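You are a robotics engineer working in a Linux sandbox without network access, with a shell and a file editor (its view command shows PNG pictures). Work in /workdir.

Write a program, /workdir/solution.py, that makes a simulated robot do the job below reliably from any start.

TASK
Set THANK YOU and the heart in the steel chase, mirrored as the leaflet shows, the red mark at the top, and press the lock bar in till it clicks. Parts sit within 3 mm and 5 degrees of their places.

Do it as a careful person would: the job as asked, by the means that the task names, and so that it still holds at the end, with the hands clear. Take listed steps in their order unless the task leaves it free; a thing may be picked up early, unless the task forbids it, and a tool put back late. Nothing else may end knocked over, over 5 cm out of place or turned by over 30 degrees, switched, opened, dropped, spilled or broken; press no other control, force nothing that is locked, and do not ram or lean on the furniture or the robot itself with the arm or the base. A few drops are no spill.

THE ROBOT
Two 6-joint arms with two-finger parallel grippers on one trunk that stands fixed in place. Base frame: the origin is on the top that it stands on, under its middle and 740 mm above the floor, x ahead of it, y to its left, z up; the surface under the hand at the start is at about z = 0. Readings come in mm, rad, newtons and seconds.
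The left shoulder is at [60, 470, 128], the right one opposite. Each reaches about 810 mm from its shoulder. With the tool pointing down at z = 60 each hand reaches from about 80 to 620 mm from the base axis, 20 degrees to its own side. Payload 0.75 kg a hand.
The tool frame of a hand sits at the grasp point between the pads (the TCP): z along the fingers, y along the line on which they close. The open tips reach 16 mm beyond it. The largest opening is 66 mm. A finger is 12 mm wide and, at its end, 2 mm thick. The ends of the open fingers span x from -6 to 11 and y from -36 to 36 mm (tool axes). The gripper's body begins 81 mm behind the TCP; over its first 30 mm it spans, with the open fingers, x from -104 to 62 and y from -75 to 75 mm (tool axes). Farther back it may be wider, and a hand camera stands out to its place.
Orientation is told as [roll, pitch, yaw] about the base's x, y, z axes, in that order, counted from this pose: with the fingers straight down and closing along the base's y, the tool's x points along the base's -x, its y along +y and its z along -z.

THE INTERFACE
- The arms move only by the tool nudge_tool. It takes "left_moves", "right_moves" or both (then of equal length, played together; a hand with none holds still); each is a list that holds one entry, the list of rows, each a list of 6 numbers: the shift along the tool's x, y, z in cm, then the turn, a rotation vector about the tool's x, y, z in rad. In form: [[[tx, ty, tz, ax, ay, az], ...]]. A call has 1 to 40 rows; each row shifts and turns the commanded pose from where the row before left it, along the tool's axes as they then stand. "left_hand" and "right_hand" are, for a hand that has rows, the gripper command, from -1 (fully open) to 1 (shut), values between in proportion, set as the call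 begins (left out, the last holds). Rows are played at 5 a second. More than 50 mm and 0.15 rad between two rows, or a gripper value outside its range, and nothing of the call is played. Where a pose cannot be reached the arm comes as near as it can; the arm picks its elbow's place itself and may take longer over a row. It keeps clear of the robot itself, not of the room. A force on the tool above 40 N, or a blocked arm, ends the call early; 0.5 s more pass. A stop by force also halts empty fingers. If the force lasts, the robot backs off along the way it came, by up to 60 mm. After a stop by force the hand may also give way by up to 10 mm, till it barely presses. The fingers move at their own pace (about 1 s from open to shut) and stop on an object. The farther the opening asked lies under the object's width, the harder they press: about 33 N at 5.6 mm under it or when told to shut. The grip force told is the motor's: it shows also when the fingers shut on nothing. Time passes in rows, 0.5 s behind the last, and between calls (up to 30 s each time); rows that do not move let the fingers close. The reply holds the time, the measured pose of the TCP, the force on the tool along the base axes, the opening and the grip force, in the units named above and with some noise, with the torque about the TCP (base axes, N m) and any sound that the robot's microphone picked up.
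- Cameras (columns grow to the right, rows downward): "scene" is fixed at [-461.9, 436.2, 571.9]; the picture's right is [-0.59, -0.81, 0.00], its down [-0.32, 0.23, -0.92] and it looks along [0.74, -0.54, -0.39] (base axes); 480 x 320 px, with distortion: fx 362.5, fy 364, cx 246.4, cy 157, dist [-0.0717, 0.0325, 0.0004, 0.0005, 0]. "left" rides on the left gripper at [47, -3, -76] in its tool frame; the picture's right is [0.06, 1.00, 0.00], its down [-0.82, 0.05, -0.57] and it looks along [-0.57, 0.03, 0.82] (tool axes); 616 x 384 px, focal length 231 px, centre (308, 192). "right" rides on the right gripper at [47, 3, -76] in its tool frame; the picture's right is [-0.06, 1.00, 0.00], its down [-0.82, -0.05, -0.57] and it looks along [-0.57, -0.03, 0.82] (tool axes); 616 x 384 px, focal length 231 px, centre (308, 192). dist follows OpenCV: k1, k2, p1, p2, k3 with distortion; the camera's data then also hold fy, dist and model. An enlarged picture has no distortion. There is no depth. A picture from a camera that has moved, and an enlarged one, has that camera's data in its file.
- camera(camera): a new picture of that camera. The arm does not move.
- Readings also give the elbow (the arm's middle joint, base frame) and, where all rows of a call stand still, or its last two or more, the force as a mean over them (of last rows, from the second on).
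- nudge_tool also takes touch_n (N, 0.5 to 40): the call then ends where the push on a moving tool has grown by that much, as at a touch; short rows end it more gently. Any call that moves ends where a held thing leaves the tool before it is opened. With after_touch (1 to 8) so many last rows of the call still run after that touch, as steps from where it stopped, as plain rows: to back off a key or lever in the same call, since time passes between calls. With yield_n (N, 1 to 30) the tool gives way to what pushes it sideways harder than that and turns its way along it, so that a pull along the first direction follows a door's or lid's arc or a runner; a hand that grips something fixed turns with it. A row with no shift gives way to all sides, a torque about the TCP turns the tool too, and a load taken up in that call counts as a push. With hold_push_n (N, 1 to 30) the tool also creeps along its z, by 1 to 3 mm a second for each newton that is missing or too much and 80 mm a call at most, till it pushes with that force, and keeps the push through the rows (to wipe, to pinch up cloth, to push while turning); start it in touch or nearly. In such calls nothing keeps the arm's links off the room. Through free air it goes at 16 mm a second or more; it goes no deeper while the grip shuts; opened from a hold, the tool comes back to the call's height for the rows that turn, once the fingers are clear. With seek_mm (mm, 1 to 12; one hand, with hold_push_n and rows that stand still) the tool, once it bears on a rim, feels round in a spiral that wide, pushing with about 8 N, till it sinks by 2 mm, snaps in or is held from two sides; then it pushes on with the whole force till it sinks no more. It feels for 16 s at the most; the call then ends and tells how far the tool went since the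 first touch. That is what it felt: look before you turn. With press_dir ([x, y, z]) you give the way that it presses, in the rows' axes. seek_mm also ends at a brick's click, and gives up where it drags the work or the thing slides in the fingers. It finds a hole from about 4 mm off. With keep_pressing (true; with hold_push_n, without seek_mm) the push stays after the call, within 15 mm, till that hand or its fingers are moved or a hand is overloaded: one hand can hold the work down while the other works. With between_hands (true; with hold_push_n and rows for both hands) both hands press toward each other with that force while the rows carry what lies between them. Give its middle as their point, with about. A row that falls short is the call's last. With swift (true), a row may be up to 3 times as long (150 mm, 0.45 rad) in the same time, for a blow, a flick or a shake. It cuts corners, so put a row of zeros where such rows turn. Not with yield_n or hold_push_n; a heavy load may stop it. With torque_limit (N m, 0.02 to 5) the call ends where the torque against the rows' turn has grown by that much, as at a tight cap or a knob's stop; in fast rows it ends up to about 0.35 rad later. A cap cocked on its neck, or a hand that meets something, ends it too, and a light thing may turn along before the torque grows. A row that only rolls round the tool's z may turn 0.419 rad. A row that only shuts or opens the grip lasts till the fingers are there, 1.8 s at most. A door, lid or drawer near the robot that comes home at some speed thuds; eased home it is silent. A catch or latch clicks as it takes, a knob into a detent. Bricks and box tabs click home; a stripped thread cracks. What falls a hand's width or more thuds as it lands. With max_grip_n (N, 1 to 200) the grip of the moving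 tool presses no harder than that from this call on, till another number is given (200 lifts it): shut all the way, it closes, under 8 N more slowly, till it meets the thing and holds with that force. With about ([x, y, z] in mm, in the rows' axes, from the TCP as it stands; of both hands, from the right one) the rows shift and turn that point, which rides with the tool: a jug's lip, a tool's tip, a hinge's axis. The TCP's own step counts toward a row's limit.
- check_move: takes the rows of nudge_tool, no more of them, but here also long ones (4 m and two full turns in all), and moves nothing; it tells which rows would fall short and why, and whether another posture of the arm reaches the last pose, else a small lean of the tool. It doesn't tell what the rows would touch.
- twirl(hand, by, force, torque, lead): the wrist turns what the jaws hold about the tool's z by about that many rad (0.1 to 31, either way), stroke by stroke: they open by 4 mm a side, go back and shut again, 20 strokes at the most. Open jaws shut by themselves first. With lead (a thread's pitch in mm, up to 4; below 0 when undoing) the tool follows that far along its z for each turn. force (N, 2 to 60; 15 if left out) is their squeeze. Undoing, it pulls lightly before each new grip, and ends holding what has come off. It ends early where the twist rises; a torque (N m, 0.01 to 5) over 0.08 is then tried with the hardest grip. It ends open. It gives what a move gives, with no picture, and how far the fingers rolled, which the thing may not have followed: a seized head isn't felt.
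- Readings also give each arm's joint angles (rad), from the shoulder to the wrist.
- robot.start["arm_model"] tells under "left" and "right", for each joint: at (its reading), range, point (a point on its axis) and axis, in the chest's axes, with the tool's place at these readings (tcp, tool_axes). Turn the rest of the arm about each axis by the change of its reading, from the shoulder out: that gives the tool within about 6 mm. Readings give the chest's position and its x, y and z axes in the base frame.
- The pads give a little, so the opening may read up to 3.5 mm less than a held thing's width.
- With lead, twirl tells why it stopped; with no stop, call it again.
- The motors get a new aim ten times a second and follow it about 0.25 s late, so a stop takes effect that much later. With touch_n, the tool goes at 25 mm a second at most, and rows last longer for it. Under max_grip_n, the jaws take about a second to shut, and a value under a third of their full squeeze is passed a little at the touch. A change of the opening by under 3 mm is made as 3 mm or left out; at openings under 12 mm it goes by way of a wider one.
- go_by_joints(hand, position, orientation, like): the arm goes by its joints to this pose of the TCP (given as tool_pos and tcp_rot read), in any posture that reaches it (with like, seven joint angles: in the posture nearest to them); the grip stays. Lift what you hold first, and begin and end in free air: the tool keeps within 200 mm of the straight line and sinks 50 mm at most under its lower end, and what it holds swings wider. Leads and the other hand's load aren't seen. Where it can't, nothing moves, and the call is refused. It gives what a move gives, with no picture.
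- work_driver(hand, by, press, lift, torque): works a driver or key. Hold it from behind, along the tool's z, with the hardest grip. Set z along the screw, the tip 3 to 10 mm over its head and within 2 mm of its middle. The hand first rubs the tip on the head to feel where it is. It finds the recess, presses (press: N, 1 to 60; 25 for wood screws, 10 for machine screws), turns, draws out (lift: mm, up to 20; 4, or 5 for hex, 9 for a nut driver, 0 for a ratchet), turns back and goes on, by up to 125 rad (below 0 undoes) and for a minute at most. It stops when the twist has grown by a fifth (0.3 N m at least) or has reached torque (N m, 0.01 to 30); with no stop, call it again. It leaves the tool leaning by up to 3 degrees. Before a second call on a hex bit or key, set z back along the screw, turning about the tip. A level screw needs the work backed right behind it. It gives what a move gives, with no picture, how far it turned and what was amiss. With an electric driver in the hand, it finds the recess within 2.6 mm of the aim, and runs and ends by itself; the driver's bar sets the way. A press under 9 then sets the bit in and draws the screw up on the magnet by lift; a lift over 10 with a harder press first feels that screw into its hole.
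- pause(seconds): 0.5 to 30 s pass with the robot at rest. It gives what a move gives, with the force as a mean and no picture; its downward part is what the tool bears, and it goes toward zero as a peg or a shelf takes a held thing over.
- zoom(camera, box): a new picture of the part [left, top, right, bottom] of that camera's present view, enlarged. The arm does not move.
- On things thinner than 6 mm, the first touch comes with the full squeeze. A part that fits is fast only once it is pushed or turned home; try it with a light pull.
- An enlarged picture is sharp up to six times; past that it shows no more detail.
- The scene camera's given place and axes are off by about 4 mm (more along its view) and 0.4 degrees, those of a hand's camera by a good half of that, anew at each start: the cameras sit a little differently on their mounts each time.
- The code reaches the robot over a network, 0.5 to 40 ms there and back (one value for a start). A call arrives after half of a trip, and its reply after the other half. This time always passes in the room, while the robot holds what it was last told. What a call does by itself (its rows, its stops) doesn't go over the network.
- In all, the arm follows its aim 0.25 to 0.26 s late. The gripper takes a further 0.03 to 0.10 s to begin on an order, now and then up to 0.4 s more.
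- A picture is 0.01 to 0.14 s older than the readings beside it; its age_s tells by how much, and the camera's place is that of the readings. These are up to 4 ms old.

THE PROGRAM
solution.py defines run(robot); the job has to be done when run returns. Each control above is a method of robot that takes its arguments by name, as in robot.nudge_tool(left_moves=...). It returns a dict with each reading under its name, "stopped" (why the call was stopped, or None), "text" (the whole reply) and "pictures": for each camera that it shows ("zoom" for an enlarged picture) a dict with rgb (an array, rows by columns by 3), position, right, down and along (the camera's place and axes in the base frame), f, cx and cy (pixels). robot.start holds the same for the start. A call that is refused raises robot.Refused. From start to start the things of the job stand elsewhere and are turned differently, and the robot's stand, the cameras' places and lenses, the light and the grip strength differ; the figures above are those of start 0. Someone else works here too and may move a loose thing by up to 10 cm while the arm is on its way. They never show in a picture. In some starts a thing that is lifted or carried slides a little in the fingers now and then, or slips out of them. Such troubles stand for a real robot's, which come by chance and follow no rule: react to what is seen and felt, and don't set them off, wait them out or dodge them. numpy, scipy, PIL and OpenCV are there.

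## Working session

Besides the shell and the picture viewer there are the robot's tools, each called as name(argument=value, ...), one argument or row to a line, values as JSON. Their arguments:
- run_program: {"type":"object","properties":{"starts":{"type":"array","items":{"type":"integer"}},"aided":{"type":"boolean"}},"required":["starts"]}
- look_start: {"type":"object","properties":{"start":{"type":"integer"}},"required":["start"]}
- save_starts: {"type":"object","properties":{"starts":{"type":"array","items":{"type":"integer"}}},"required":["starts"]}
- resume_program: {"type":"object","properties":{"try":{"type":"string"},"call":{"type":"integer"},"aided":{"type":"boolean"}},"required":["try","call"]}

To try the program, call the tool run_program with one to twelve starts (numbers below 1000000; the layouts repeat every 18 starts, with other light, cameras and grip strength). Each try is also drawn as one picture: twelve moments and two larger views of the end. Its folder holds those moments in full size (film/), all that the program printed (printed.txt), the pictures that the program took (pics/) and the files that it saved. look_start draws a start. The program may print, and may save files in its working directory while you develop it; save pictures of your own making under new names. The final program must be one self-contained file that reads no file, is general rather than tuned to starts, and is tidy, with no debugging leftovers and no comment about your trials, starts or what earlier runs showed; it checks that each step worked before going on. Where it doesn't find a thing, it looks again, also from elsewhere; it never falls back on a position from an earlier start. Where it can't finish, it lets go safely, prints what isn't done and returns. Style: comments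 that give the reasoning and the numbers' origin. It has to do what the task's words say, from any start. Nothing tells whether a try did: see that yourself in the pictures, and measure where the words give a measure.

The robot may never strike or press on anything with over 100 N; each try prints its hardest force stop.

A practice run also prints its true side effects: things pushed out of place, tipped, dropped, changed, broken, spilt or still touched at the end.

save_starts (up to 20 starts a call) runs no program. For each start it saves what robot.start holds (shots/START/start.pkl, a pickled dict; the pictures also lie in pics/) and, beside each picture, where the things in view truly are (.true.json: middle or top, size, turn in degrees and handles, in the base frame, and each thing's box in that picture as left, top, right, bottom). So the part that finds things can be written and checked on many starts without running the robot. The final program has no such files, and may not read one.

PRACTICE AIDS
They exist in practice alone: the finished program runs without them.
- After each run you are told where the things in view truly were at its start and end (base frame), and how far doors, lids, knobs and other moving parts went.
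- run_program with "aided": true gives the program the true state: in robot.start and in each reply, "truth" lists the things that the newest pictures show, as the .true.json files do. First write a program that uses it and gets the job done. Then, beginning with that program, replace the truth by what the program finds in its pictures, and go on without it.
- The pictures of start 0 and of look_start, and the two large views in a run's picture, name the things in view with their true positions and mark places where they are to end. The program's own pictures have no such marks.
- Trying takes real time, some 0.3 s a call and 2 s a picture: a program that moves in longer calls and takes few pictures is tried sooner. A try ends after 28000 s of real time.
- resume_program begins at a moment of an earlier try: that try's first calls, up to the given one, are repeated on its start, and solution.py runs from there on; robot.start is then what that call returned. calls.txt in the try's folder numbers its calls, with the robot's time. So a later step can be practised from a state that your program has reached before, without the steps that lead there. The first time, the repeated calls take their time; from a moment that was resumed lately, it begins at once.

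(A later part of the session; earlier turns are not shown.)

run_program(
  starts=[61,62,63,65,68,69,70,71],
  aided=true,
)

```text
start 61: the program ran to its end; ended at 1576 s after 580 calls; force stops 0; side effects: none; picture: runs/034_start61/film.png
truly, at the start (base frame, mm): letter t block middle [314.0, 322.0, 21.0], turned 123.0 degrees; letter h block middle [467.0, -72.0, 21.0], turned -128.0 degrees; letter a block middle [291.0, -247.0, 21.0], turned -14.0 degrees; letter n block middle [349.0, 116.0, 21.0], turned 146.0 degrees; letter k block middle [128.0, -111.0, 12.0], turned 154.0 degrees; letter y block middle [195.0, 0.0, 21.0], turned 0.0 degrees; letter o block middle [266.0, 141.0, 21.0], turned -84.0 degrees; letter u block middle [203.0, -294.0, 21.0], turned 143.0 degrees; heart block middle [249.0, -378.0, 21.0], turned -98.0 degrees; spacer bar middle [458.0, 43.0, 16.0], turned -4.0 degrees; lock bar middle [407.0, -134.0, 16.0], turned -17.0 degrees; steel chase middle [285.0, 0.0, 18.0], turned -90.0 degrees; wood type board middle [360.0, 0.0, 5.0], turned -90.0 degrees; wood type leaflet middle [637.0, 0.0, 133.0], turned -90.0 degrees
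truly, at the end (base frame, mm): letter t block middle [319.0, -48.0, 27.0], turned -90.0 degrees; letter h block middle [319.0, -27.0, 27.0], turned -90.0 degrees; letter a block middle [319.0, -4.0, 27.0], turned -90.0 degrees; letter n block middle [319.0, 20.0, 27.0], turned 90.0 degrees; letter k block middle [319.0, 43.0, 27.0], turned -90.0 degrees; letter y block middle [269.0, -45.0, 27.0], turned -90.0 degrees; letter o block middle [269.0, -21.0, 27.0], turned -90.0 degrees; letter u block middle [269.0, 1.0, 27.0], turned -90.0 degrees; heart block middle [269.0, 33.0, 27.0], turned -90.0 degrees; spacer bar middle [294.0, -2.0, 22.0], turned -90.0 degrees; lock bar middle [244.0, -1.0, 34.0], turned 90.0 degrees; squishy toy middle [300.0, -741.0, 186.0]; coin dish middle [450.0, -760.0, 167.0], turned 0.0 degrees; steel chase middle [286.0, -1.0, 18.0], turned -90.0 degrees
#95 close H False False TRUE [391.0, -27.0, 21.0] y-128 t0
#129 FAULT stop drop A [300.8   6.4  49.9] y-89.4 t0.2
#132 RECOVER None
#134 check 2 H 0.97 [1.1 0.8 0. ] MISSING ['A']
#196 BORE deeper 4.8 left -0.3 [1.5, 5.1, 4.5]
#216 FAULT stop drop spacer [264.9 -15.3  54.1] y90.2 t5.1
#219 RECOVER None
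#221 check 5 K 0.95 [ 0.3 -1.7 -0.1] MISSING ['spacer']
#261 FAULT stop drop Y [286.  -48.7  50.1] y-90.0 t0.3
#264 RECOVER None
#266 check 6 spacer 0.79 [ 0.5  0.8  0.   0.1 -0.  -0.1] MISSING ['Y']
#319 FAULT stop drop U [276.3  -9.4  49.6] y-89.7 t0.3
#322 RECOVER None
#324 check 8 O 0.96 [0.9 0.  0.2] MISSING ['U']
#395 inspected [269.7  21.9  24.7] []
#395 inspected [544.3  76.2  43.6] []
#395 inspected [272.1  14.9  64.3] []
#395 inspected [375.2 389.9  25.9] []
#451 held 0.79/276 tip [-0.5 -0.1 13.7] lean 5.5 cl [0.01, -1.0, -0.03] moved [-0.6 -1.7  0.9 -5.2  1.9 -0.6] SLID
#459 BORE deeper 4.0 left 0.2 [0.6, 3.5, 2.5]
#536 BORE deeper 8.0 left 8.1 [-2.7, -0.1, 13.9]
#573 press {'hold_push_n': 12} [241.4   1.8  70.4] [1.2, -1.3, 18.2] None False
#574 press {'hold_push_n': 20} [241.4   1.5  70.5] [-0.8, 3.6, 21.1] None False
   [575 nudge_tool] ['heard: snap']
#575 press {'hold_push_n': 30} [240.8   1.1  69.5] [-2.4, 8.9, 31.8] None True
The type is set and the lock bar has clicked.
{'calls': 579, 'pics': 152}

start 62: the program ran to its end; ended at 4087 s after 980 calls; force stops 0; side effects: none; picture: runs/034_start62/film.png
truly, at the start (base frame, mm): letter t block middle [246.0, 266.0, 21.0], turned 63.0 degrees; letter h block middle [330.0, -211.0, 21.0], turned -143.0 degrees; letter a block middle [263.0, -205.0, 21.0], turned 112.0 degrees; letter n block middle [448.0, -192.0, 21.0], turned -24.0 degrees; letter k block middle [110.0, -223.0, 12.0], turned -92.0 degrees; letter y block middle [198.0, 216.0, 21.0], turned -178.0 degrees; letter o block middle [109.0, -24.0, 12.0], turned 19.0 degrees; letter u block middle [229.0, -413.0, 21.0], turned -13.0 degrees; spacer bar middle [458.0, 53.0, 16.0], turned -159.0 degrees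; lock bar middle [447.0, -98.0, 16.0], turned 111.0 degrees; steel chase middle [285.0, -50.0, 18.0], turned -90.0 degrees; wood type board middle [360.0, -50.0, 5.0], turned -90.0 degrees; wood type leaflet middle [637.0, -50.0, 133.0], turned -90.0 degrees
truly, at the end (base frame, mm): letter t block middle [318.0, -96.0, 27.0], turned -90.0 degrees; letter h block middle [305.0, -256.0, 20.0], turned -78.0 degrees; letter a block middle [263.0, -205.0, 21.0], turned 112.0 degrees; letter n block middle [448.0, -192.0, 21.0], turned -24.0 degrees; letter k block middle [110.0, -223.0, 12.0], turned -92.0 degrees; letter y block middle [198.0, 216.0, 21.0], turned -179.0 degrees; letter o block middle [109.0, -24.0, 12.0], turned 19.0 degrees; letter u block middle [229.0, -413.0, 21.0], turned -13.0 degrees; heart block middle [118.0, -120.0, 12.0], turned -120.0 degrees; spacer bar middle [458.0, 53.0, 16.0], turned -159.0 degrees; lock bar middle [447.0, -98.0, 16.0], turned 111.0 degrees; squishy toy middle [300.0, -791.0, 186.0]; steel chase middle [285.0, -50.0, 18.0], turned -90.0 degrees; wood type board middle [360.0, -50.0, 5.0], turned -90.0 degrees; coin dish middle [450.0, -810.0, 167.0], turned 0.0 degrees
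47.8 176.3  21.2] []
#808 inspected [ 244.  -100.6   61.7] []
#810 close H False False TRUE [305.0, -256.0, 20.0] y-78 t90
#870 inspected [ 304.7 -253.7   19.4] []
#870 inspected [ 302.8 -237.4   -5. ] []
#870 inspected [ 305.8 -254.2   44.4] []
#870 inspected [ 287.5 -257.1   -4.7] []
#870 inspected [546.7 173.9  21.4] []
#870 inspected [ 244.5 -100.    59.3] []
#870 inspected [494.  353.    7.6] []
#872 close H False False TRUE [305.0, -256.0, 20.0] y-78 t90
#934 inspected [ 304.8 -253.9   19.2] []
#934 inspected [ 288.5 -257.7   -0.7] []
#934 inspected [ 302.5 -236.5   -6.4] []
#934 inspected [ 306.2 -253.8   45.1] []
#934 inspected [ 295.9 -265.8   64.5] []
#934 inspected [546.7 174.7  20.5] []
#934 inspected [494.1 345.1  15.7] []
#934 inspected [ 244.9 -100.    58.7] []
#936 close H False False TRUE [305.0, -256.0, 20.0] y-78 t90
Stopped (SystemError): dev budget
Traceback (most recent call last):
  File "solution.py", line 1980, in run
    try: _run(robot)
         ~~~~^^^^^^^
  File "solution.py", line 1872, in run
    job.withdraw()
    ~~~~~~~~~~~~^^
  File "solution.py", line 1853, in withdraw
    self.park(self.working)
    ~~~~~~~~~^^^^^^^^^^^^^^
  File "solution.py", line 1314, in park
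    self.travel(arm, frame(TOOL_DOWN, (290, 0.9 * arm.shoulder[1], 170)), within=30)
    ~~~~~~~~~~~^^^^^^^^^^^^^^^^^^^^^^^^^^^^^^^^^^^^^^^^^^^^^^^^^^^^^^^^^^^^^^^^^^^^^
  File "solution.py", line 1999, in travel
    _tv(s,arm,goal,**k)
    ~~~^^^^^^^^^^^^^^^^
  File "solution.py", line 1309, in travel
    arm.arrive(*way, goal, **options)
    ~~~~~~~~~~^^^^^^^^^^^^^^^^^^^^^^^
  File "solution.py", line 923, in arrive
    self.go(*poses, **options)
    ~~~~~~~^^^^^^^^^^^^^^^^^^^
  File "solution.py", line 915, in go
    self.play(angles, opening, rest)
    ~~~~~~~~~^^^^^^^^^^^^^^^^^^^^^^^
  File "solution.py", line 1928, in g
    r=f(s,*a,**k)
  File "solution.py", line 874, in play
    self.order("nudge_tool", **{f"{self.side}_moves": [rows[first:first + 40]]}, **grip)
    ~~~~~~~~~~^^^^^^^^^^^^^^^^^^^^^^^^^^^^^^^^^^^^^^^^^^^^^^^^^^^^^^^^^^^^^^^^^^^^^^^^^^
  File "solution.py", line 789, in order
    self.reply = getattr(self.robot, control)(**arguments)
                 ~~~~~~~~~~~~~~~~~~~~~~~~~~~~^^^^^^^^^^^^^
  File "solution.py", line 1893, in g
    if STATS["pics"]>450 or STATS["calls"]>1500: raise SystemError('dev budget')
                                                 ^^^^^^^^^^^^^^^^^^^^^^^^^^^^^^^
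SystemError: dev budget
{'calls': 980, 'pics': 451}

start 63: the program ran to its end; ended at 2235 s after 770 calls; force stops 0; side effects: none; picture: runs/034_start63/film.png
truly, at the start (base frame, mm): letter t block middle [156.0, 215.0, 10.0], turned 149.0 degrees; letter h block middle [448.0, -23.0, 21.0], turned 29.0 degrees; letter a block middle [219.0, -261.0, 21.0], turned -49.0 degrees; letter n block middle [491.0, -148.0, 21.0], turned -123.0 degrees; letter k block middle [203.0, -378.0, 21.0], turned 107.0 degrees; letter y block middle [284.0, 273.0, 21.0], turned -33.0 degrees; letter o block middle [190.0, 109.0, 21.0], turned 104.0 degrees; heart block middle [174.0, -147.0, 19.0], turned -36.0 degrees; spacer bar middle [393.0, 96.0, 16.0], turned -132.0 degrees; lock bar middle [432.0, -237.0, 16.0], turned 35.0 degrees; squishy toy middle [300.0, -791.0, 186.0]; steel chase middle [285.0, -50.0, 18.0], turned -90.0 degrees; wood type board middle [360.0, -50.0, 5.0], turned -90.0 degrees; coin dish middle [450.0, -810.0, 167.0], turned 0.0 degrees
truly, at the end (base frame, mm): letter t block middle [320.0, -97.0, 27.0], turned -90.0 degrees; letter h block middle [320.0, -76.0, 27.0], turned -90.0 degrees; letter a block middle [320.0, -53.0, 27.0], turned -90.0 degrees; letter n block middle [319.0, -28.0, 27.0], turned -90.0 degrees; letter k block middle [319.0, -6.0, 27.0], turned -90.0 degrees; letter y block middle [270.0, -95.0, 27.0], turned -90.0 degrees; letter o block middle [270.0, -71.0, 27.0], turned -90.0 degrees; letter u block middle [270.0, -49.0, 27.0], turned -90.0 degrees; heart block middle [269.0, -17.0, 27.0], turned -90.0 degrees; spacer bar middle [295.0, -51.0, 22.0], turned -90.0 degrees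; lock bar middle [244.0, -51.0, 34.0], turned 90.0 degrees; squishy toy middle [300.0, -791.0, 186.0]; steel chase middle [286.0, -51.0, 18.0], turned -90.0 degrees; wood type board middle [360.0, -50.0, 5.0], turned -90.0 degrees; coin dish middle [450.0, -810.0, 167.0], turned 0.0 degrees
#95 inspected [157.  210.9   1.1] []
#95 inspected [152.6 211.7  46.5] []
#95 inspected [499.3 339.2  35.4] []
#173 check 2 A 1.05 [0.4 1.  0.3] MISSING ['T']
#222 FAULT stop drop K [337.8 -19.5  52.7] y-90.8 t0.4
#225 RECOVER None
#227 check 4 N 0.99 [0.3 1.1 0.2] MISSING ['K']
#298 inspected [359.   35.6  20.6] []
#298 inspected [361.2  49.4  -2.6] []
#298 inspected [346.3  25.3  -4.9] []
#298 inspected [ 543.  -137.6   48.5] []
#298 inspected [356.8  27.8  46.7] []
#298 inspected [299.8 355.   -3.1] []
#298 inspected [368.4  53.2  68.4] []
#298 inspected [563.2 168.1  15.5] []
#327 held 0.96/160 tip [-2.1  0.4 13.2] lean 58.5 cl [0.0, 1.0, 0.0] moved [-0.4 -0.7 -0.6  5.3 -2.9  0.2] SLID
#411 BORE deeper 4.9 left 2.9 [-5.5, 11.6, 11.6]
#426 FAULT stop drop O [283.2 -55.7  50.7] y-90.3 t0.2
#429 RECOVER None
#431 check 7 Y 1.06 [ 0.8  0.4 -0. ] MISSING ['O']
#503 inspected [253.2 -37.2  31.6] []
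#503 inspected [ 572.7 -175.4    8.8] []
#503 inspected [ 562.7 -135.6   -2. ] []
#503 inspected [252.2 -34.9  57.3] []
#503 inspected [499.8 345.8  19.8] []
#503 inspected [560.9 174.   14.7] []
#503 inspected [ 552.9 -137.3   22.5] []
#503 inspected [  24.4 -227.3   27.9] []
#568 FAULT stop drop U [273.1 -59.   64.5] y-90.3 t0.1
#571 RECOVER None
#573 check 8 T 0.57 [ 1.1  1.1 -0.8] | O 0.96 [0.7 0.2 0.4] MISSING ['U']
#641 inspected [261.5 -23.1  29.7] []
#641 inspected [267.6 -30.4  62.5] []
#641 inspected [563.7 168.7  14.9] []
#641 inspected [497.9 344.9  14.7] []
#641 inspected [553.7 170.4  38.2] []
#641 inspected [ 559.  -137.5   11.4] []
#765 press {'hold_push_n': 12} [250.5 -52.6  71.7] [-1.3, -1.8, 15.7] None False
   [766 nudge_tool] ['heard: snap']
#766 press {'hold_push_n': 20} [250.3 -52.1  71. ] [-3.0, -3.7, 22.4] None True
The type is set and the lock bar has clicked.
{'calls': 770, 'pics': 215}

start 65: the program ran to its end; ended at 1666 s after 608 calls; force stops 0; side effects: none; picture: runs/034_start65/film.png
truly, at the start (base frame, mm): letter h block middle [448.0, -32.0, 21.0], turned 160.0 degrees; letter a block middle [95.0, 27.0, 12.0], turned 90.0 degrees; letter n block middle [429.0, 137.0, 21.0], turned -96.0 degrees; letter k block middle [186.0, -43.0, 21.0], turned -14.0 degrees; letter y block middle [143.0, 180.0, 12.0], turned 129.0 degrees; letter o block middle [285.0, 168.0, 21.0], turned 94.0 degrees; letter u block middle [195.0, -309.0, 21.0], turned -151.0 degrees; heart block middle [260.0, -235.0, 21.0], turned 157.0 degrees; spacer bar middle [372.0, 210.0, 16.0], turned 149.0 degrees; lock bar middle [478.0, -134.0, 16.0], turned -105.0 degrees; steel chase middle [285.0, 50.0, 18.0], turned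 -90.0 degrees; wood type board middle [360.0, 50.0, 5.0], turned -90.0 degrees; wood type leaflet middle [637.0, 50.0, 133.0], turned -90.0 degrees
truly, at the end (base frame, mm): letter t block middle [319.0, 3.0, 27.0], turned -90.0 degrees; letter h block middle [319.0, 23.0, 27.0], turned -90.0 degrees; letter a block middle [319.0, 47.0, 27.0], turned -90.0 degrees; letter n block middle [319.0, 71.0, 27.0], turned -90.0 degrees; letter k block middle [319.0, 93.0, 27.0], turned -90.0 degrees; letter y block middle [269.0, 5.0, 27.0], turned -90.0 degrees; letter o block middle [269.0, 29.0, 27.0], turned -90.0 degrees; letter u block middle [269.0, 51.0, 27.0], turned -90.0 degrees; heart block middle [269.0, 84.0, 27.0], turned -90.0 degrees; spacer bar middle [294.0, 49.0, 22.0], turned 90.0 degrees; lock bar middle [244.0, 49.0, 34.0], turned 90.0 degrees; squishy toy middle [300.0, -691.0, 186.0]; coin dish middle [450.0, -710.0, 167.0], turned 0.0 degrees; steel chase middle [286.0, 49.0, 18.0], turned -90.0 degrees; wood type board middle [360.0, 50.0, 5.0], turned -90.0 degrees
#130 FAULT stop drop A [294.   30.1  58. ] y-90.2 t0.2
#133 RECOVER None
#135 check 2 H 0.91 [ 1.1  0.8 -0.1] MISSING ['A']
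#208 inspected [271.2  17.2  25.3] []
#208 inspected [ 430.4 -334.2   58.5] []
#208 inspected [ 561.2 -176.9   15.9] []
#208 inspected [273.6  17.8  52.2] []
#208 inspected [ 429.8 -346.2   17.7] []
#208 inspected [323.8  88.2  20.1] []
#208 inspected [ 556.4 -135.6   16.9] []
#357 FAULT stop drop O [282.   48.4  56.3] y-90.1 t0.1
#360 RECOVER None
#362 check 7 Y 1.03 [1.2 0.1 0. ] MISSING ['O']
#429 inspected [269.2  46.3  29.2] []
#429 inspected [ 431.1 -332.8   61.6] []
#429 inspected [ 562.5 -176.5   13.7] []
#429 inspected [ 429.5 -345.7   30.1] []
#429 inspected [543.  135.5  44.8] []
#429 inspected [ 554.7 -135.2   13.2] []
#429 inspected [553.8 135.8  22. ] []
#429 inspected [ 476.3 -342.9   19.3] []
#478 FAULT stop drop U [255.2  75.6  65.9] y-90.1 t0.6
#481 RECOVER None
#483 check 8 O 1.01 [ 0.7  0.4 -0.7] MISSING ['U']
#527 BORE deeper 4.9 left -1.0 [0.3, 2.7, 3.0]
#558 FAULT stop drop lock bar [259.4  43.8  49. ] y90.0 t3.7
#561 RECOVER lock bar
#595 BORE deeper 5.5 left 4.2 [-1.2, -2.4, 10.4]
#603 press {'hold_push_n': 12} [245.9  47.2  71.3] [-1.1, 1.1, 14.9] None False
   [604 nudge_tool] ['heard: snap']
#604 press {'hold_push_n': 20} [245.7  47.   70.4] [-1.6, 4.7, 22.0] None True
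The type is set and the lock bar has clicked.
{'calls': 608, 'pics': 157}

start 68: the program ran to its end; ended at 1419 s after 537 calls; force stops 0; side effects: none; picture: runs/034_start68/film.png
truly, at the start (base frame, mm): letter t block middle [127.0, -1.0, 12.0], turned 147.0 degrees; letter h block middle [463.0, -211.0, 21.0], turned 104.0 degrees; letter a block middle [234.0, -180.0, 21.0], turned -78.0 degrees; letter n block middle [459.0, 151.0, 21.0], turned 135.0 degrees; letter k block middle [181.0, 76.0, 21.0], turned 5.0 degrees; letter y block middle [189.0, 262.0, 21.0], turned 20.0 degrees; letter o block middle [164.0, -63.0, 17.0], turned 48.0 degrees; letter u block middle [88.0, -58.0, 12.0], turned -151.0 degrees; heart block middle [283.0, -261.0, 21.0], turned 6.0 degrees; spacer bar middle [376.0, 89.0, 16.0], turned 136.0 degrees; lock bar middle [401.0, -134.0, 16.0], turned -50.0 degrees; steel chase middle [285.0, -50.0, 18.0], turned -90.0 degrees; wood type board middle [360.0, -50.0, 5.0], turned -90.0 degrees; wood type leaflet middle [637.0, -50.0, 133.0], turned -90.0 degrees
truly, at the end (base frame, mm): letter t block middle [319.0, -96.0, 27.0], turned -90.0 degrees; letter h block middle [319.0, -76.0, 27.0], turned -90.0 degrees; letter a block middle [319.0, -52.0, 27.0], turned -90.0 degrees; letter n block middle [319.0, -28.0, 27.0], turned 90.0 degrees; letter k block middle [319.0, -6.0, 27.0], turned -90.0 degrees; letter y block middle [269.0, -94.0, 27.0], turned -90.0 degrees; letter o block middle [269.0, -70.0, 27.0], turned -90.0 degrees; letter u block middle [269.0, -48.0, 27.0], turned -90.0 degrees; heart block middle [269.0, -17.0, 27.0], turned -90.0 degrees; spacer bar middle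 [294.0, -51.0, 22.0], turned 90.0 degrees; lock bar middle [244.0, -50.0, 34.0], turned -90.0 degrees; squishy toy middle [300.0, -791.0, 186.0]; steel chase middle [286.0, -50.0, 18.0], turned -90.0 degrees; wood type board middle [360.0, -50.0, 5.0], turned -90.0 degrees; coin dish middle [450.0, -810.0, 167.0], turned 0.0 degrees
#70 held 0.93/198 tip [ 0.1  0.  14. ] lean 10.0 cl [-0.0, -1.0, 0.01] moved [ 0.9 -2.   0.7 -5.3 -0.2  0.2] SLID
#92 FAULT stop drop H [299.3 -62.9  56. ] y-90.3 t0.3
#95 RECOVER None
#97 check 1 T 1.00 [1.1 0.6 0. ] MISSING ['H']
#123 close A False False TRUE [325.0, -159.0, 21.0] y-80 t0
#256 FAULT stop drop O [260.5 -54.7  48.6] y-90.5 t0.3
#259 RECOVER None
#261 check 7 Y 1.10 [ 1.   0.7 -0.1] MISSING ['O']
#310 FAULT stop drop U [259.7 -66.4  54.7] y-90.4 t0.3
#313 RECOVER None
#315 check 8 T 0.60 [ 1.3  1.  -1.1] | O 0.99 [0.8 0.3 0.2] MISSING ['U']
#384 inspected [266.2 -24.9  22.5] []
#384 inspected [260.1 -32.6  59.4] []
#384 inspected [467.4 345.1  14.2] []
#384 inspected [499.3 344.9  13.1] []
#384 inspected [ 551.8 -103.1   13.6] []
#384 inspected [247.   -6.1  21.1] []
#384 inspected [ 557.  -137.9   14.8] []
#476 FAULT stop drop lock bar [223.2 -36.3  54.7] y89.7 t3.7
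#479 RECOVER None
#481 check 10 heart 0.91 [0.2 0.8 0.1] MISSING ['lock bar']
#530 press {'hold_push_n': 12} [246.4 -50.5  70.4] [-0.3, 0.9, 16.2] None False
#531 press {'hold_push_n': 20} [246.6 -50.1  70.3] [-2.1, -1.9, 22.8] None False
   [532 nudge_tool] ['heard: snap']
#532 press {'hold_push_n': 30} [246.4 -50.   69.5] [-3.2, -6.9, 32.7] None True
The type is set and the lock bar has clicked.
{'calls': 536, 'pics': 131}

start 69: the program ran to its end; ended at 140 s after 45 calls; force stops 0; side effects: none; picture: runs/034_start69/film.png
truly, at the start (base frame, mm): letter t block middle [123.0, -73.0, 12.0], turned -123.0 degrees; letter h block middle [468.0, -33.0, 21.0], turned -52.0 degrees; letter a block middle [264.0, -350.0, 21.0], turned 107.0 degrees; letter n block middle [458.0, 100.0, 21.0], turned -73.0 degrees; letter k block middle [23.0, -223.0, 12.0], turned -24.0 degrees; letter y block middle [249.0, 240.0, 21.0], turned 82.0 degrees; letter o block middle [274.0, 138.0, 21.0], turned 42.0 degrees; letter u block middle [290.0, -224.0, 21.0], turned -104.0 degrees; heart block middle [228.0, -157.0, 21.0], turned -5.0 degrees; spacer bar middle [373.0, 79.0, 16.0], turned 150.0 degrees; lock bar middle [440.0, -172.0, 16.0], turned 112.0 degrees; squishy toy middle [300.0, -791.0, 186.0]; coin dish middle [450.0, -810.0, 167.0], turned 0.0 degrees; steel chase middle [285.0, -50.0, 18.0], turned -90.0 degrees
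truly, at the end (base frame, mm): letter t block middle [123.0, -73.0, 12.0], turned -123.0 degrees; letter h block middle [468.0, -33.0, 21.0], turned -52.0 degrees; letter a block middle [264.0, -350.0, 21.0], turned 107.0 degrees; letter n block middle [458.0, 100.0, 21.0], turned -73.0 degrees; letter k block middle [23.0, -223.0, 12.0], turned -24.0 degrees; letter y block middle [249.0, 240.0, 21.0], turned 82.0 degrees; letter o block middle [274.0, 138.0, 21.0], turned 42.0 degrees; letter u block middle [290.0, -224.0, 21.0], turned -104.0 degrees; heart block middle [228.0, -157.0, 21.0], turned -5.0 degrees; spacer bar middle [373.0, 79.0, 16.0], turned 150.0 degrees; lock bar middle [440.0, -172.0, 16.0], turned 112.0 degrees; squishy toy middle [300.0, -791.0, 186.0]; steel chase middle [285.0, -50.0, 18.0], turned -90.0 degrees; wood type board middle [360.0, -50.0, 5.0], turned -90.0 degrees; coin dish middle [450.0, -810.0, 167.0], turned 0.0 degrees
Stopped (Unfinished): the right camera did not make out the chase
Not done: the T isn't seen at its place; the H isn't seen at its place; the A isn't seen at its place; the N isn't seen at its place; the K isn't seen at its place; the spacer isn't seen at its place; the Y isn't seen at
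{'calls': 45, 'pics': 19}

start 70: the program ran to its end; ended at 1723 s after 594 calls; force stops 0; side effects: none; picture: runs/034_start70/film.png
truly, at the start (base frame, mm): letter t block middle [183.0, 252.0, 21.0], turned 88.0 degrees; letter h block middle [445.0, -193.0, 21.0], turned 112.0 degrees; letter a block middle [173.0, -34.0, 19.0], turned -132.0 degrees; letter n block middle [492.0, -7.0, 21.0], turned -21.0 degrees; letter k block middle [190.0, 76.0, 21.0], turned 31.0 degrees; letter y block middle [186.0, 163.0, 21.0], turned 94.0 degrees; letter o block middle [295.0, 298.0, 21.0], turned 108.0 degrees; letter u block middle [187.0, -365.0, 21.0], turned 54.0 degrees; heart block middle [171.0, -113.0, 19.0], turned -140.0 degrees; spacer bar middle [435.0, 95.0, 16.0], turned 124.0 degrees; lock bar middle [430.0, -151.0, 16.0], turned -178.0 degrees; steel chase middle [285.0, 0.0, 18.0], turned -90.0 degrees; wood type board middle [360.0, 0.0, 5.0], turned -90.0 degrees; wood type leaflet middle [637.0, 0.0, 133.0], turned -90.0 degrees
truly, at the end (base frame, mm): letter t block middle [319.0, -47.0, 27.0], turned -90.0 degrees; letter h block middle [319.0, -26.0, 27.0], turned -90.0 degrees; letter a block middle [319.0, -3.0, 27.0], turned -90.0 degrees; letter n block middle [319.0, 21.0, 27.0], turned -90.0 degrees; letter k block middle [319.0, 43.0, 27.0], turned -90.0 degrees; letter y block middle [269.0, -44.0, 27.0], turned -90.0 degrees; letter o block middle [269.0, -20.0, 27.0], turned 90.0 degrees; letter u block middle [269.0, 2.0, 27.0], turned -90.0 degrees; heart block middle [269.0, 33.0, 27.0], turned -90.0 degrees; spacer bar middle [294.0, 0.0, 22.0], turned 90.0 degrees; lock bar middle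 [244.0, 0.0, 34.0], turned -90.0 degrees; squishy toy middle [300.0, -741.0, 186.0]; coin dish middle [450.0, -760.0, 167.0], turned 0.0 degrees; steel chase middle [285.0, 0.0, 18.0], turned -90.0 degrees
#71 FAULT stop drop T [330.7 -44.   52.3] y-90.2 t0.2
#74 RECOVER None
#76 check 0  MISSING ['T']
#147 inspected [311.3  -7.1  20.6] []
#147 inspected [313.8  -7.2  64.8] []
#147 inspected [189.1 325.9  14.2] []
#310 FAULT stop drop Y [268.5 -26.6  57.5] y-89.8 t0.3
#313 RECOVER None
#315 check 6 spacer 0.92 [ 0.1  0.9 -0.1 -0.  -0.   0. ] MISSING ['Y']
#394 FAULT stop drop heart [260.9  16.4  60.6] y-90.0 t0.2
#397 RECOVER None
#399 check 9 U 1.02 [ 0.8  0.5 -0.3] MISSING ['heart']
#472 inspected [263.7  41.7  35.3] []
#555 FAULT stop drop lock bar [228.1  -3.2  54.3] y90.0 t3.5
#558 RECOVER None
#560 check 10 heart 0.95 [0.4 0.6 0.1] MISSING ['lock bar']
#589 press {'hold_push_n': 12} [238.1   0.3  71.4] [-0.7, 1.3, 14.9] None False
   [590 nudge_tool] ['heard: snap']
#590 press {'hold_push_n': 20} [237.6   0.3  70.3] [-1.3, -2.7, 23.0] None True
The type is set and the lock bar has clicked.
{'calls': 594, 'pics': 159}

start 71: the program ran to its end; ended at 3583 s after 1502 calls; force stops 0; side effects: none; picture: runs/034_start71/film.png
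truly, at the start (base frame, mm): letter t block middle [302.0, 277.0, 21.0], turned 113.0 degrees; letter h block middle [396.0, -84.0, 21.0], turned 34.0 degrees; letter a block middle [182.0, -15.0, 21.0], turned -102.0 degrees; letter n block middle [400.0, 79.0, 21.0], turned -14.0 degrees; letter k block middle [233.0, -354.0, 21.0], turned -97.0 degrees; letter y block middle [168.0, 252.0, 17.0], turned -91.0 degrees; letter o block middle [240.0, 311.0, 21.0], turned -94.0 degrees; letter u block middle [243.0, -130.0, 21.0], turned -137.0 degrees; heart block middle [232.0, -287.0, 21.0], turned 178.0 degrees; spacer bar middle [350.0, 165.0, 16.0], turned 93.0 degrees; lock bar middle [483.0, -202.0, 16.0], turned -93.0 degrees; steel chase middle [285.0, 0.0, 18.0], turned -90.0 degrees; wood type board middle [360.0, 0.0, 5.0], turned -90.0 degrees; wood type leaflet middle [637.0, 0.0, 133.0], turned -90.0 degrees
truly, at the end (base frame, mm): letter t block middle [319.0, -47.0, 27.0], turned -90.0 degrees; letter h block middle [319.0, -26.0, 27.0], turned -90.0 degrees; letter a block middle [319.0, -3.0, 27.0], turned -90.0 degrees; letter y block middle [267.0, -27.0, 27.0], turned -173.0 degrees; letter o block middle [240.0, 311.0, 21.0], turned -94.0 degrees; letter u block middle [241.0, -133.0, 21.0], turned 151.0 degrees; heart block middle [232.0, -287.0, 21.0], turned 178.0 degrees; spacer bar middle [294.0, -1.0, 22.0], turned 90.0 degrees; lock bar middle [483.0, -202.0, 16.0], turned -93.0 degrees; squishy toy middle [300.0, -741.0, 186.0]; coin dish middle [450.0, -760.0, 167.0], turned 0.0 degrees; steel chase middle [285.0, 0.0, 18.0], turned -90.0 degrees
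#137 FAULT stop drop N [296.9  24.9  52.1] y-88.8 t0.4
#140 RECOVER None
#142 check 3 A 1.09 [ 0.4 -1.3  1.5] MISSING ['N']
#214 inspected [296.1  43.5  22. ] []
#214 inspected [289.9  31.4  63.4] []
#214 inspected [ 560.9 -176.8   20.6] []
#214 inspected [247.6  50.   65.3] []
#214 inspected [559.1 141.3  22.7] []
#214 inspected [ 330.5 -400.3   14. ] []
#318 FAULT stop drop Y [267.4 -47.8  55. ] y-88.7 t0.3
#321 RECOVER None
#323 check 6 spacer 0.80 [ 0.4  0.9 -0.1  0.   0.  -0.1] MISSING ['Y']
#388 inspected [265.5 -26.6  23. ] []
#388 inspected [ 560.6 -177.    20.4] []
#388 inspected [271.7 -20.   49.3] []
#388 inspected [ 13.6 -59.6  15.5] []
Stopped (SystemError): dev budget
Traceback (most recent call last):
  File "solution.py", line 1980, in run
    try: _run(robot)
         ~~~~^^^^^^^
  File "solution.py", line 1872, in run
    job.withdraw()
    ~~~~~~~~~~~~^^
  File "solution.py", line 1853, in withdraw
    self.park(self.working)
    ~~~~~~~~~^^^^^^^^^^^^^^
  File "solution.py", line 1314, in park
    self.travel(arm, frame(TOOL_DOWN, (290, 0.9 * arm.shoulder[1], 170)), within=30)
    ~~~~~~~~~~~^^^^^^^^^^^^^^^^^^^^^^^^^^^^^^^^^^^^^^^^^^^^^^^^^^^^^^^^^^^^^^^^^^^^^
  File "solution.py", line 1999, in travel
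    _tv(s,arm,goal,**k)
    ~~~^^^^^^^^^^^^^^^^
  File "solution.py", line 1309, in travel
    arm.arrive(*way, goal, **options)
    ~~~~~~~~~~^^^^^^^^^^^^^^^^^^^^^^^
  File "solution.py", line 923, in arrive
    self.go(*poses, **options)
    ~~~~~~~^^^^^^^^^^^^^^^^^^^
  File "solution.py", line 915, in go
    self.play(angles, opening, rest)
    ~~~~~~~~~^^^^^^^^^^^^^^^^^^^^^^^
  File "solution.py", line 1928, in g
    r=f(s,*a,**k)
  File "solution.py", line 874, in play
    self.order("nudge_tool", **{f"{self.side}_moves": [rows[first:first + 40]]}, **grip)
    ~~~~~~~~~~^^^^^^^^^^^^^^^^^^^^^^^^^^^^^^^^^^^^^^^^^^^^^^^^^^^^^^^^^^^^^^^^^^^^^^^^^^
  File "solution.py", line 789, in order
    self.reply = getattr(self.robot, control)(**arguments)
                 ~~~~~~~~~~~~~~~~~~~~~~~~~~~~^^^^^^^^^^^^^
  File "solution.py", line 1893, in g
    if STATS["pics"]>450 or STATS["calls"]>1500: raise SystemError('dev budget')
                                                 ^^^^^^^^^^^^^^^^^^^^^^^^^^^^^^^
SystemError: dev budget
{'calls': 1502, 'pics': 336}
```

```bash
cd /workdir; ls; wc -l src/*.py final_v1.py solution.py; ls runs | tail -30; cat mk.sh; cat dev/base.py
```

```text
__pycache__
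ak.py
an1.py
an2.py
an3.py
an4.py
an5.py
blk.pkl
blk2.pkl
cal_bar.py
cal_bar2.py
cal_blk.py
cal_blk2.py
cal_chase.py
cal_fing.py
chase_matches.pkl
chase_poses.pkl
dev
final_v1.py
kin.py
lib0.py
lib1.py
mk.sh
mont.py
pics
plot.py
runs
shots
solution.py
src
src_bak1
src_bak2
src_bak3
src_bak4
start0
tab.py
vis0.py
    79 src/10_frames.py
   203 src/20_shapes.py
   440 src/30_vision.py
   337 src/40_kin.py
   147 src/50_plan.py
   316 src/60_bench.py
   352 src/70_job.py
  1813 final_v1.py
  2000 solution.py
  5687 total
024_start106
024_start107
024_start108
024_start109
024_start110
024_start111
025_start100
026_start100
027_start100
028_start100
029_start100
030_start100
031_start100
032_start100
033_start60
033_start61
033_start62
033_start63
033_start64
033_start65
033_start66
033_start67
034_start61
034_start62
034_start63
034_start65
034_start68
034_start69
034_start70
034_start71
#!/bin/sh
cd /workdir; cat src/*.py dev/hook.py "$@" > solution.py; python3 -m pyflakes solution.py 2>/dev/null; python3 -c "import ast;ast.parse(open('solution.py').read())"
import glob,pickle,time,sys,os
for f in sorted(glob.glob('/workdir/src/*.py')): exec(compile(open(f).read(),f,'exec'))
np.set_printoptions(suppress=True,linewidth=200,precision=2)
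P={p.name:p for p in PARTS}
TN={('letter %s block'%p.name.lower() if len(p.name)==1 else {'heart':'heart block','spacer':'spacer bar'}.get(p.name,p.name)):p for p in PARTS}
def camT(c): return frame(squared(np.stack([c['right'],c['down'],c['along']],1)),c['position'])
def overlay(im,pic,shape,pose,others=(),col=(255,255,0),label=None):
    e=edges_in_view(pic,shape,pose,others)
    if not len(e): return im
    for d in (-.33,0,.33):
        px=pic.project(apply(pose,e[:,:3]+d*shape.spacing*e[:,3:6]))
        for x,y in np.round(px).astype(int):
            if 0<=x<im.shape[1] and 0<=y<im.shape[0]: im[y,x]=col
    if label: cv2.putText(im,label,(int(np.clip(px[:,0].max(),0,540)),int(np.clip(px[:,1].min(),10,380))),0,0.4,col,1)
    return im
def maskline(im,pic):
    cs,_=cv2.findContours(pic.mask,cv2.RETR_LIST,cv2.CHAIN_APPROX_NONE);cv2.drawContours(im,cs,-1,(255,0,255),1);return im
def sheet(ims,out,cols=3,scale=1):
    h,w=ims[0].shape[:2];W=np.zeros((h*((len(ims)+cols-1)//cols),w*cols,3),np.uint8)
    for k,i in enumerate(ims):W[h*(k//cols):h*(k//cols)+i.shape[0],w*(k%cols):w*(k%cols)+i.shape[1]]=i
    cv2.imwrite(out,cv2.resize(W,None,fx=scale,fy=scale,interpolation=cv2.INTER_AREA)[...,::-1])
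def yaw(M): return np.degrees(np.arctan2(M[1,0],M[0,0]))
def tilt(M): return np.degrees(np.arccos(np.clip(M[2,2],-1,1)))
def load(run):
    return pickle.load(open('/workdir/runs/%s/log.pkl'%run,'rb'))
def mkpic(e,pose=None):
    pose=e['pose'] if pose is None else pose
    mount=nudged(e['mount'],e['errors'][8:])
    tool=pose@inv(mount)
    p=Picture(e['data'],e['q'],pose,[apply(tool,finger_hull(e['opening'],s)) for s in (1,-1)]);p.rgb=e['data']['rgb'];p.n=e['n'];p.tool=tool
    return p
```

```bash
cd /workdir; cat src/10_frames.py src/20_shapes.py
```

```text
"""Set THANK YOU and the heart in the steel chase, and press the lock bar in till it clicks.

The arms read and follow their commands some millimetres off, while the parts have about one
millimetre of play. So the hand cameras first calibrate the arms on the chase, and measure each
part again just before it is taken and just before it is set. The last millimetres are found by
touch, by pushing each part against its neighbours. After every part the chase is looked at, and
whatever has moved, slipped or fallen over is sought, stood up and set anew.
"""

import re
from collections import namedtuple

import cv2
import numpy as np
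from scipy.spatial.transform import Rotation

# ----------------------------------------------------------------------------
# Frames. A pose is a 4 x 4 matrix (mm); most helpers also take stacks of them.
# ----------------------------------------------------------------------------

X, Y, Z = np.eye(3)
DEG = np.pi / 180


def frame(rot=np.eye(3), pos=(0, 0, 0)):
    rot, pos = np.asarray(rot, float), np.asarray(pos, float)
    pose = np.zeros(np.broadcast_shapes(rot.shape[:-2], pos.shape[:-1]) + (4, 4))
    pose[..., :3, :3], pose[..., :3, 3], pose[..., 3, 3] = rot, pos, 1
    return pose


def turn(vec):
    """Rotation matrix of a rotation vector."""
    vec = np.asarray(vec, float)
    return Rotation.from_rotvec(vec.reshape(-1, 3)).as_matrix().reshape(vec.shape + (3,))


def spin(axis, angle):
    """The pose that turns by the angle about the axis."""
    return frame(turn(np.multiply.outer(angle, axis)))


def shift(vec):
    return frame(pos=vec)


def apply(pose, points):
    """Points (n x 3) of the pose's own frame, in the frame outside."""
    return np.asarray(points) @ pose[..., :3, :3].swapaxes(-1, -2) + pose[..., None, :3, 3]


def nudged(pose, step):
    """The pose shifted by step[:3] and turned in place by step[3:], both in outer axes."""
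    return frame(turn(step[..., 3:]) @ pose[..., :3, :3], pose[..., :3, 3] + step[..., :3])


def gap(start, end):
    """The step that nudges start into end."""
    rot = Rotation.from_matrix(end[..., :3, :3] @ start[..., :3, :3].swapaxes(-1, -2))
    return np.concatenate([end[..., :3, 3] - start[..., :3, 3], rot.as_rotvec()], -1)


def squared(rot):
    """The rotation matrix nearest to one that is rounded or estimated."""
    u, _, v = np.linalg.svd(rot)
    return u @ v


def unit(vec):
    return vec / norm(vec, axis=-1, keepdims=True)


def spread(mm, deg, axes=np.eye(3)):
    """Covariance of a step, from its standard deviations along and about the axes."""
    root = np.kron(np.eye(2), axes) * np.r_[np.ones(3) * mm, np.ones(3) * deg * DEG]
    return root @ root.T


inv, norm = np.linalg.inv, np.linalg.norm


# ----------------------------------------------------------------------------
# The kit. All sizes are in mm, measured in enlarged hand-camera pictures.
# A part's frame lies in the middle of its foot: x along its row, y toward the
# top of the print, z up. The chase's frame has the same axes, y to the red mark.
# ----------------------------------------------------------------------------

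FLOOR, RIM = 6.0, 17.0            # the chase's floor and rim above its foot
INSIDE = (56.2, 50.1)             # half of its cavity
OUTSIDE = (72.0, 66.0)
BODY, FACE = 21.5, 23.3           # a block's wooden body and the top of its raised type
BOARD = 9.0                       # the board's thickness; the bench is at z = 0

PIXELS_PER_MM = 10                # of the drawings of the type


def corners(low, high):
    return np.array([[x, y, z] for x in (low[0], high[0]) for y in (low[1], high[1])
                     for z in (low[2], high[2])], float)


def rectangle(x0, x1, y0, y1):
    return [(x0, y0), (x1, y0), (x1, y1), (x0, y1)]


def mirrored(half):
    return half + [(-x, y) for x, y in half[::-1]]


def arc(radius, centre_y, first, last):
    angles = np.linspace(first, last, 19) * DEG
    return list(zip(radius * np.cos(angles), centre_y + radius * np.sin(angles)))


def heart_outline():
    """The usual heart curve, scaled to the type's 33 x 28 mm."""
    t = np.linspace(0, 2 * np.pi, 90)
    y = 13 * np.cos(t) - 5 * np.cos(2 * t) - 2 * np.cos(3 * t) - np.cos(4 * t)
    return list(zip(16.6 * np.sin(t) ** 3, np.interp(y, (y.min(), y.max()), (-14, 14))))


# Each block's width and the outlines of its type as seen from above (so mirrored);
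# a second outline is a hole.
TYPE = {
    "T": (19.0, [mirrored([(7, 14), (7, 9.4), (2.3, 9.4), (2.3, -14)])]),
    "H": (22.0, [mirrored([(4.2, 2.85), (4.2, 14), (8.8, 14), (8.8, -14), (4.2, -14),
                           (4.2, -1.75)])]),
    "A": (25.0, [mirrored([(2.4, 14), (10.3, -11.8), (10.3, -14), (6.2, -14), (4.4, -8.4)]),
                 [(0, 5.6), (2.9, -3.8), (-2.9, -3.8)]]),
    "N": (23.0, [[(-9.3, 14), (-9.3, -14), (-4.6, -14), (4.7, 3.8), (4.7, -14), (9.3, -14),
                  (9.3, 14), (4.6, 14), (-4.7, -3.8), (-4.7, 14)]]),
    "K": (21.0, [[(-8.4, 14), (-0.6, 2), (-8.4, -13.2), (-8.4, -14), (-3.6, -14), (2.4, -2.4),
                  (3.7, -4), (3.7, -14), (8.3, -14), (8.3, 14), (3.7, 14), (3.7, 4), (-3, 14)]]),
    "Y": (24.0, [mirrored([(0, 4.2), (5.2, 14), (9.9, 14), (9.9, 12.8), (2.3, -1.6),
                           (2.3, -14)])]),
    "O": (23.5, [arc(r, 4.45, 0, 180) + arc(r, -4.45, 180, 360) for r in (9.55, 4.95)]),
    "U": (20.5, [[(-8.1, 14)] + arc(8.1, -5.9, 180, 360) + [(8.1, 14), (3.5, 14)]
                 + arc(3.5, -5.9, 360, 180) + [(-3.5, 14)]]),
    "heart": (42.0, [heart_outline()]),
}


Ink = namedtuple("Ink", "centre root grid drawing")


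class Shape:
    """A thing's solid boxes, and points along the edges that a camera may see of it."""

    def __init__(self, name, boxes, spacing):
        self.name, self.spacing = name, spacing
        self.boxes = np.array(boxes, float).reshape(-1, 2, 3)
        self.corners = np.array([corners(*box) for box in self.boxes]).reshape(-1, 3)
        self.edges = np.zeros((0, 14))

    def add_edge(self, start, end, face_a, face_b, both=False, dark=0, least=1):
        """An edge shows when either of its faces is turned to the camera (or both are).

        dark is 1 where the picture is darker to the edge's left, as seen from above.
        """
        start, end = np.array(start, float), np.array(end, float)
        count = max(least, round(norm(end - start) / self.spacing))
        points = start + np.outer((np.arange(count) + 0.5) / count, end - start)
        rest = np.r_[unit(end - start), face_a, face_b, both, dark]
        self.edges = np.vstack([self.edges, np.c_[points, np.tile(rest, (count, 1))]])

    def add_box_edges(self, box):
        """A bar's short edges alone tell its length and so its distance: they get extra points."""
        for along in range(3):
            a, b = (along + 1) % 3, (along + 2) % 3
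            for i in (0, 1):
                for j in (0, 1):
                    ends = box.copy()
                    ends[:, a], ends[:, b] = box[i, a], box[j, b]
                    self.add_edge(*ends, np.eye(3)[a] * (2 * i - 1), np.eye(3)[b] * (2 * j - 1),
                                  least=14)

    def add_flat(self, outline, height):
        for start, end in zip(outline, outline[1:] + outline[:1]):
            self.add_edge((*start, height), (*end, height), Z, Z)


class Part(Shape):
    """A loose part with its place in the chase (two, if half a turn leaves it the same).

    hold is the height above its foot at which the fingertips take it to set it there.
    """

    def __init__(self, name, boxes, spacing, place, reversible, hold):
        super().__init__(name, boxes, spacing)
        self.places = shift((*place, FLOOR)) @ spin(Z, np.pi * np.arange(1 + reversible))
        self.hold = hold
        self.size = np.ptp(self.corners, axis=0)
        self.middle = Z * self.size[2] / 2
        self.ink = None
        self.body = Shape(name, boxes, spacing)         # the same without its type
        for box in self.boxes:
            self.body.add_box_edges(box)
        self.edges = self.body.edges

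    def add_type(self, outlines):
        """The type's walls are as dark as its top: a wall in view moves the edge to its foot."""
        drawing = np.zeros((40 * PIXELS_PER_MM, 50 * PIXELS_PER_MM), np.uint8)
        for hole, outline in enumerate(outlines):
            outline = np.array(outline, float)
            cv2.fillPoly(drawing, [np.round((outline + (25, 20)) * PIXELS_PER_MM).astype(int)],
                         1 - hole)
            if (cv2.contourArea(outline.astype(np.float32), True) < 0) != hole:
                outline = outline[::-1]
            for start, end in zip(outline, np.roll(outline, -1, 0)):
                if norm(end - start) > 0.5:
                    wall = np.cross(np.r_[unit(end - start), 0], Z)
                    self.add_edge((*start, BODY), (*end, BODY), Z, wall, True, 1)
                    self.add_edge((*start, FACE), (*end, FACE), Z, -wall, True, 1)
        # For naming a dark blot: the type's centre and spread, and a 1.5 mm grid over the
        # block's top.
        inked = np.argwhere(drawing)[:, ::-1] / PIXELS_PER_MM - (25, 20)
        half = self.size[0] / 2 - 0.8
        grid = np.mgrid[-half:half:complex(0, round(half / 0.75)), -15.2:15.2:21j].reshape(2, -1).T
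        self.ink = Ink(inked.mean(0), np.linalg.cholesky(np.cov(inked.T)), grid,
                       cv2.GaussianBlur(drawing.astype(np.float32), (0, 0), 0.5 * PIXELS_PER_MM))

    def ink_at(self, points):
        """The share of ink at these points (x, y) of the block's top."""
        return sample(self.ink.drawing, (points + (25, 20)) * PIXELS_PER_MM)


def make_row(names, y):
    """Mirrored, a row reads from the right: its first block stands at +x. Rows are 110 long."""
    parts, x = [], 55.0
    for name in names:
        width, outlines = TYPE[name]
        # The fingertips stay clear of the rim and of the spacer, 11 and 13 mm over the floor.
        part = Part(name, [((-width / 2, -16, 0), (width / 2, 16, BODY))], 1.5,
                    (x - width / 2, y), name in "NO", 14.5)
        part.add_type(outlines)
        parts.append(part)
        x -= width
    return parts


def make_chase():
    (ix, iy), (ox, oy) = INSIDE, OUTSIDE
    chase = Shape("chase", [((-ox, -oy, 0), (ox, oy, FLOOR)),
                            ((-ox, -oy, 0), (-ix, oy, RIM)), ((ix, -oy, 0), (ox, oy, RIM)),
                            ((-ox, -oy, 0), (ox, -iy, RIM)), ((-ox, iy, 0), (ox, oy, RIM))], 3.0)
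    chase.add_flat(rectangle(-ox, ox, -oy, oy), RIM)
    chase.add_flat(rectangle(-56.5, 56.5, -50.15, 50.15), RIM)    # a small bevel widens it
    chase.add_flat(rectangle(-20.2, 20.2, 51.9, 64.2), RIM)       # the red mark
    chase.add_flat([(-5.8, 53.6), (5.8, 53.6), (0, 63)], RIM)     # its white arrow
    return chase


class Fingers(Shape):
    """The fingertips' outline in the tool's frame, as the hand's own camera sees it."""

    def __init__(self, opening):
        super().__init__("fingers", [], 1.5)
        for side in (1, -1):
            line = np.array([(-10, 2.3, -9), (-1.25, -0.17, 15.8), (8.8, -0.17, 16),
                             (8.8, 1.4, 16), (12.6, 10.6, -4)])
            line[:, 1] = side * (line[:, 1] + opening / 2)
            for start, end in zip(line, line[1:]):
                self.add_edge(start, end, -Z, -Z)


def finger_hull(opening, side):
    """Corners of one finger, from its tip to 75 mm behind it, in the tool's frame."""
    points = np.array([(-1.3, 0, 16), (8.8, 0, 16), (-1.3, 1.6, 16), (8.8, 1.6, 16),
                       (-28, 7, -59), (23, 7, -59), (-28, 37, -59), (23, 37, -59)], float)
    points[:, 1] = side * (points[:, 1] + opening / 2)
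    return points


# From the red mark down, 32 + 18 + 32 + 16 mm lie in the 100 mm of the cavity.
CHASE = make_chase()
SPACER = Part("spacer", [((-55.5, -9, 0), (55.5, 9, 13))], 3.5, (0, 8), True, 7.0)
# The brass bar's rounded edges make it look 0.8 mm narrower than its 16 mm.
LOCK = Part("lock bar", [((-55.5, -7.6, 0), (55.5, 7.6, 11)),
                         ((-15.8, -5.7, 11), (15.8, 5.7, 37.7))], 3.5, (0, -41), True, 25.5)
# In the leaflet's order.
PARTS = make_row("THANK", 33) + [SPACER] + make_row(["Y", "O", "U", "heart"], -17) + [LOCK]
BLOCKS = [part for part in PARTS if part.ink]
```

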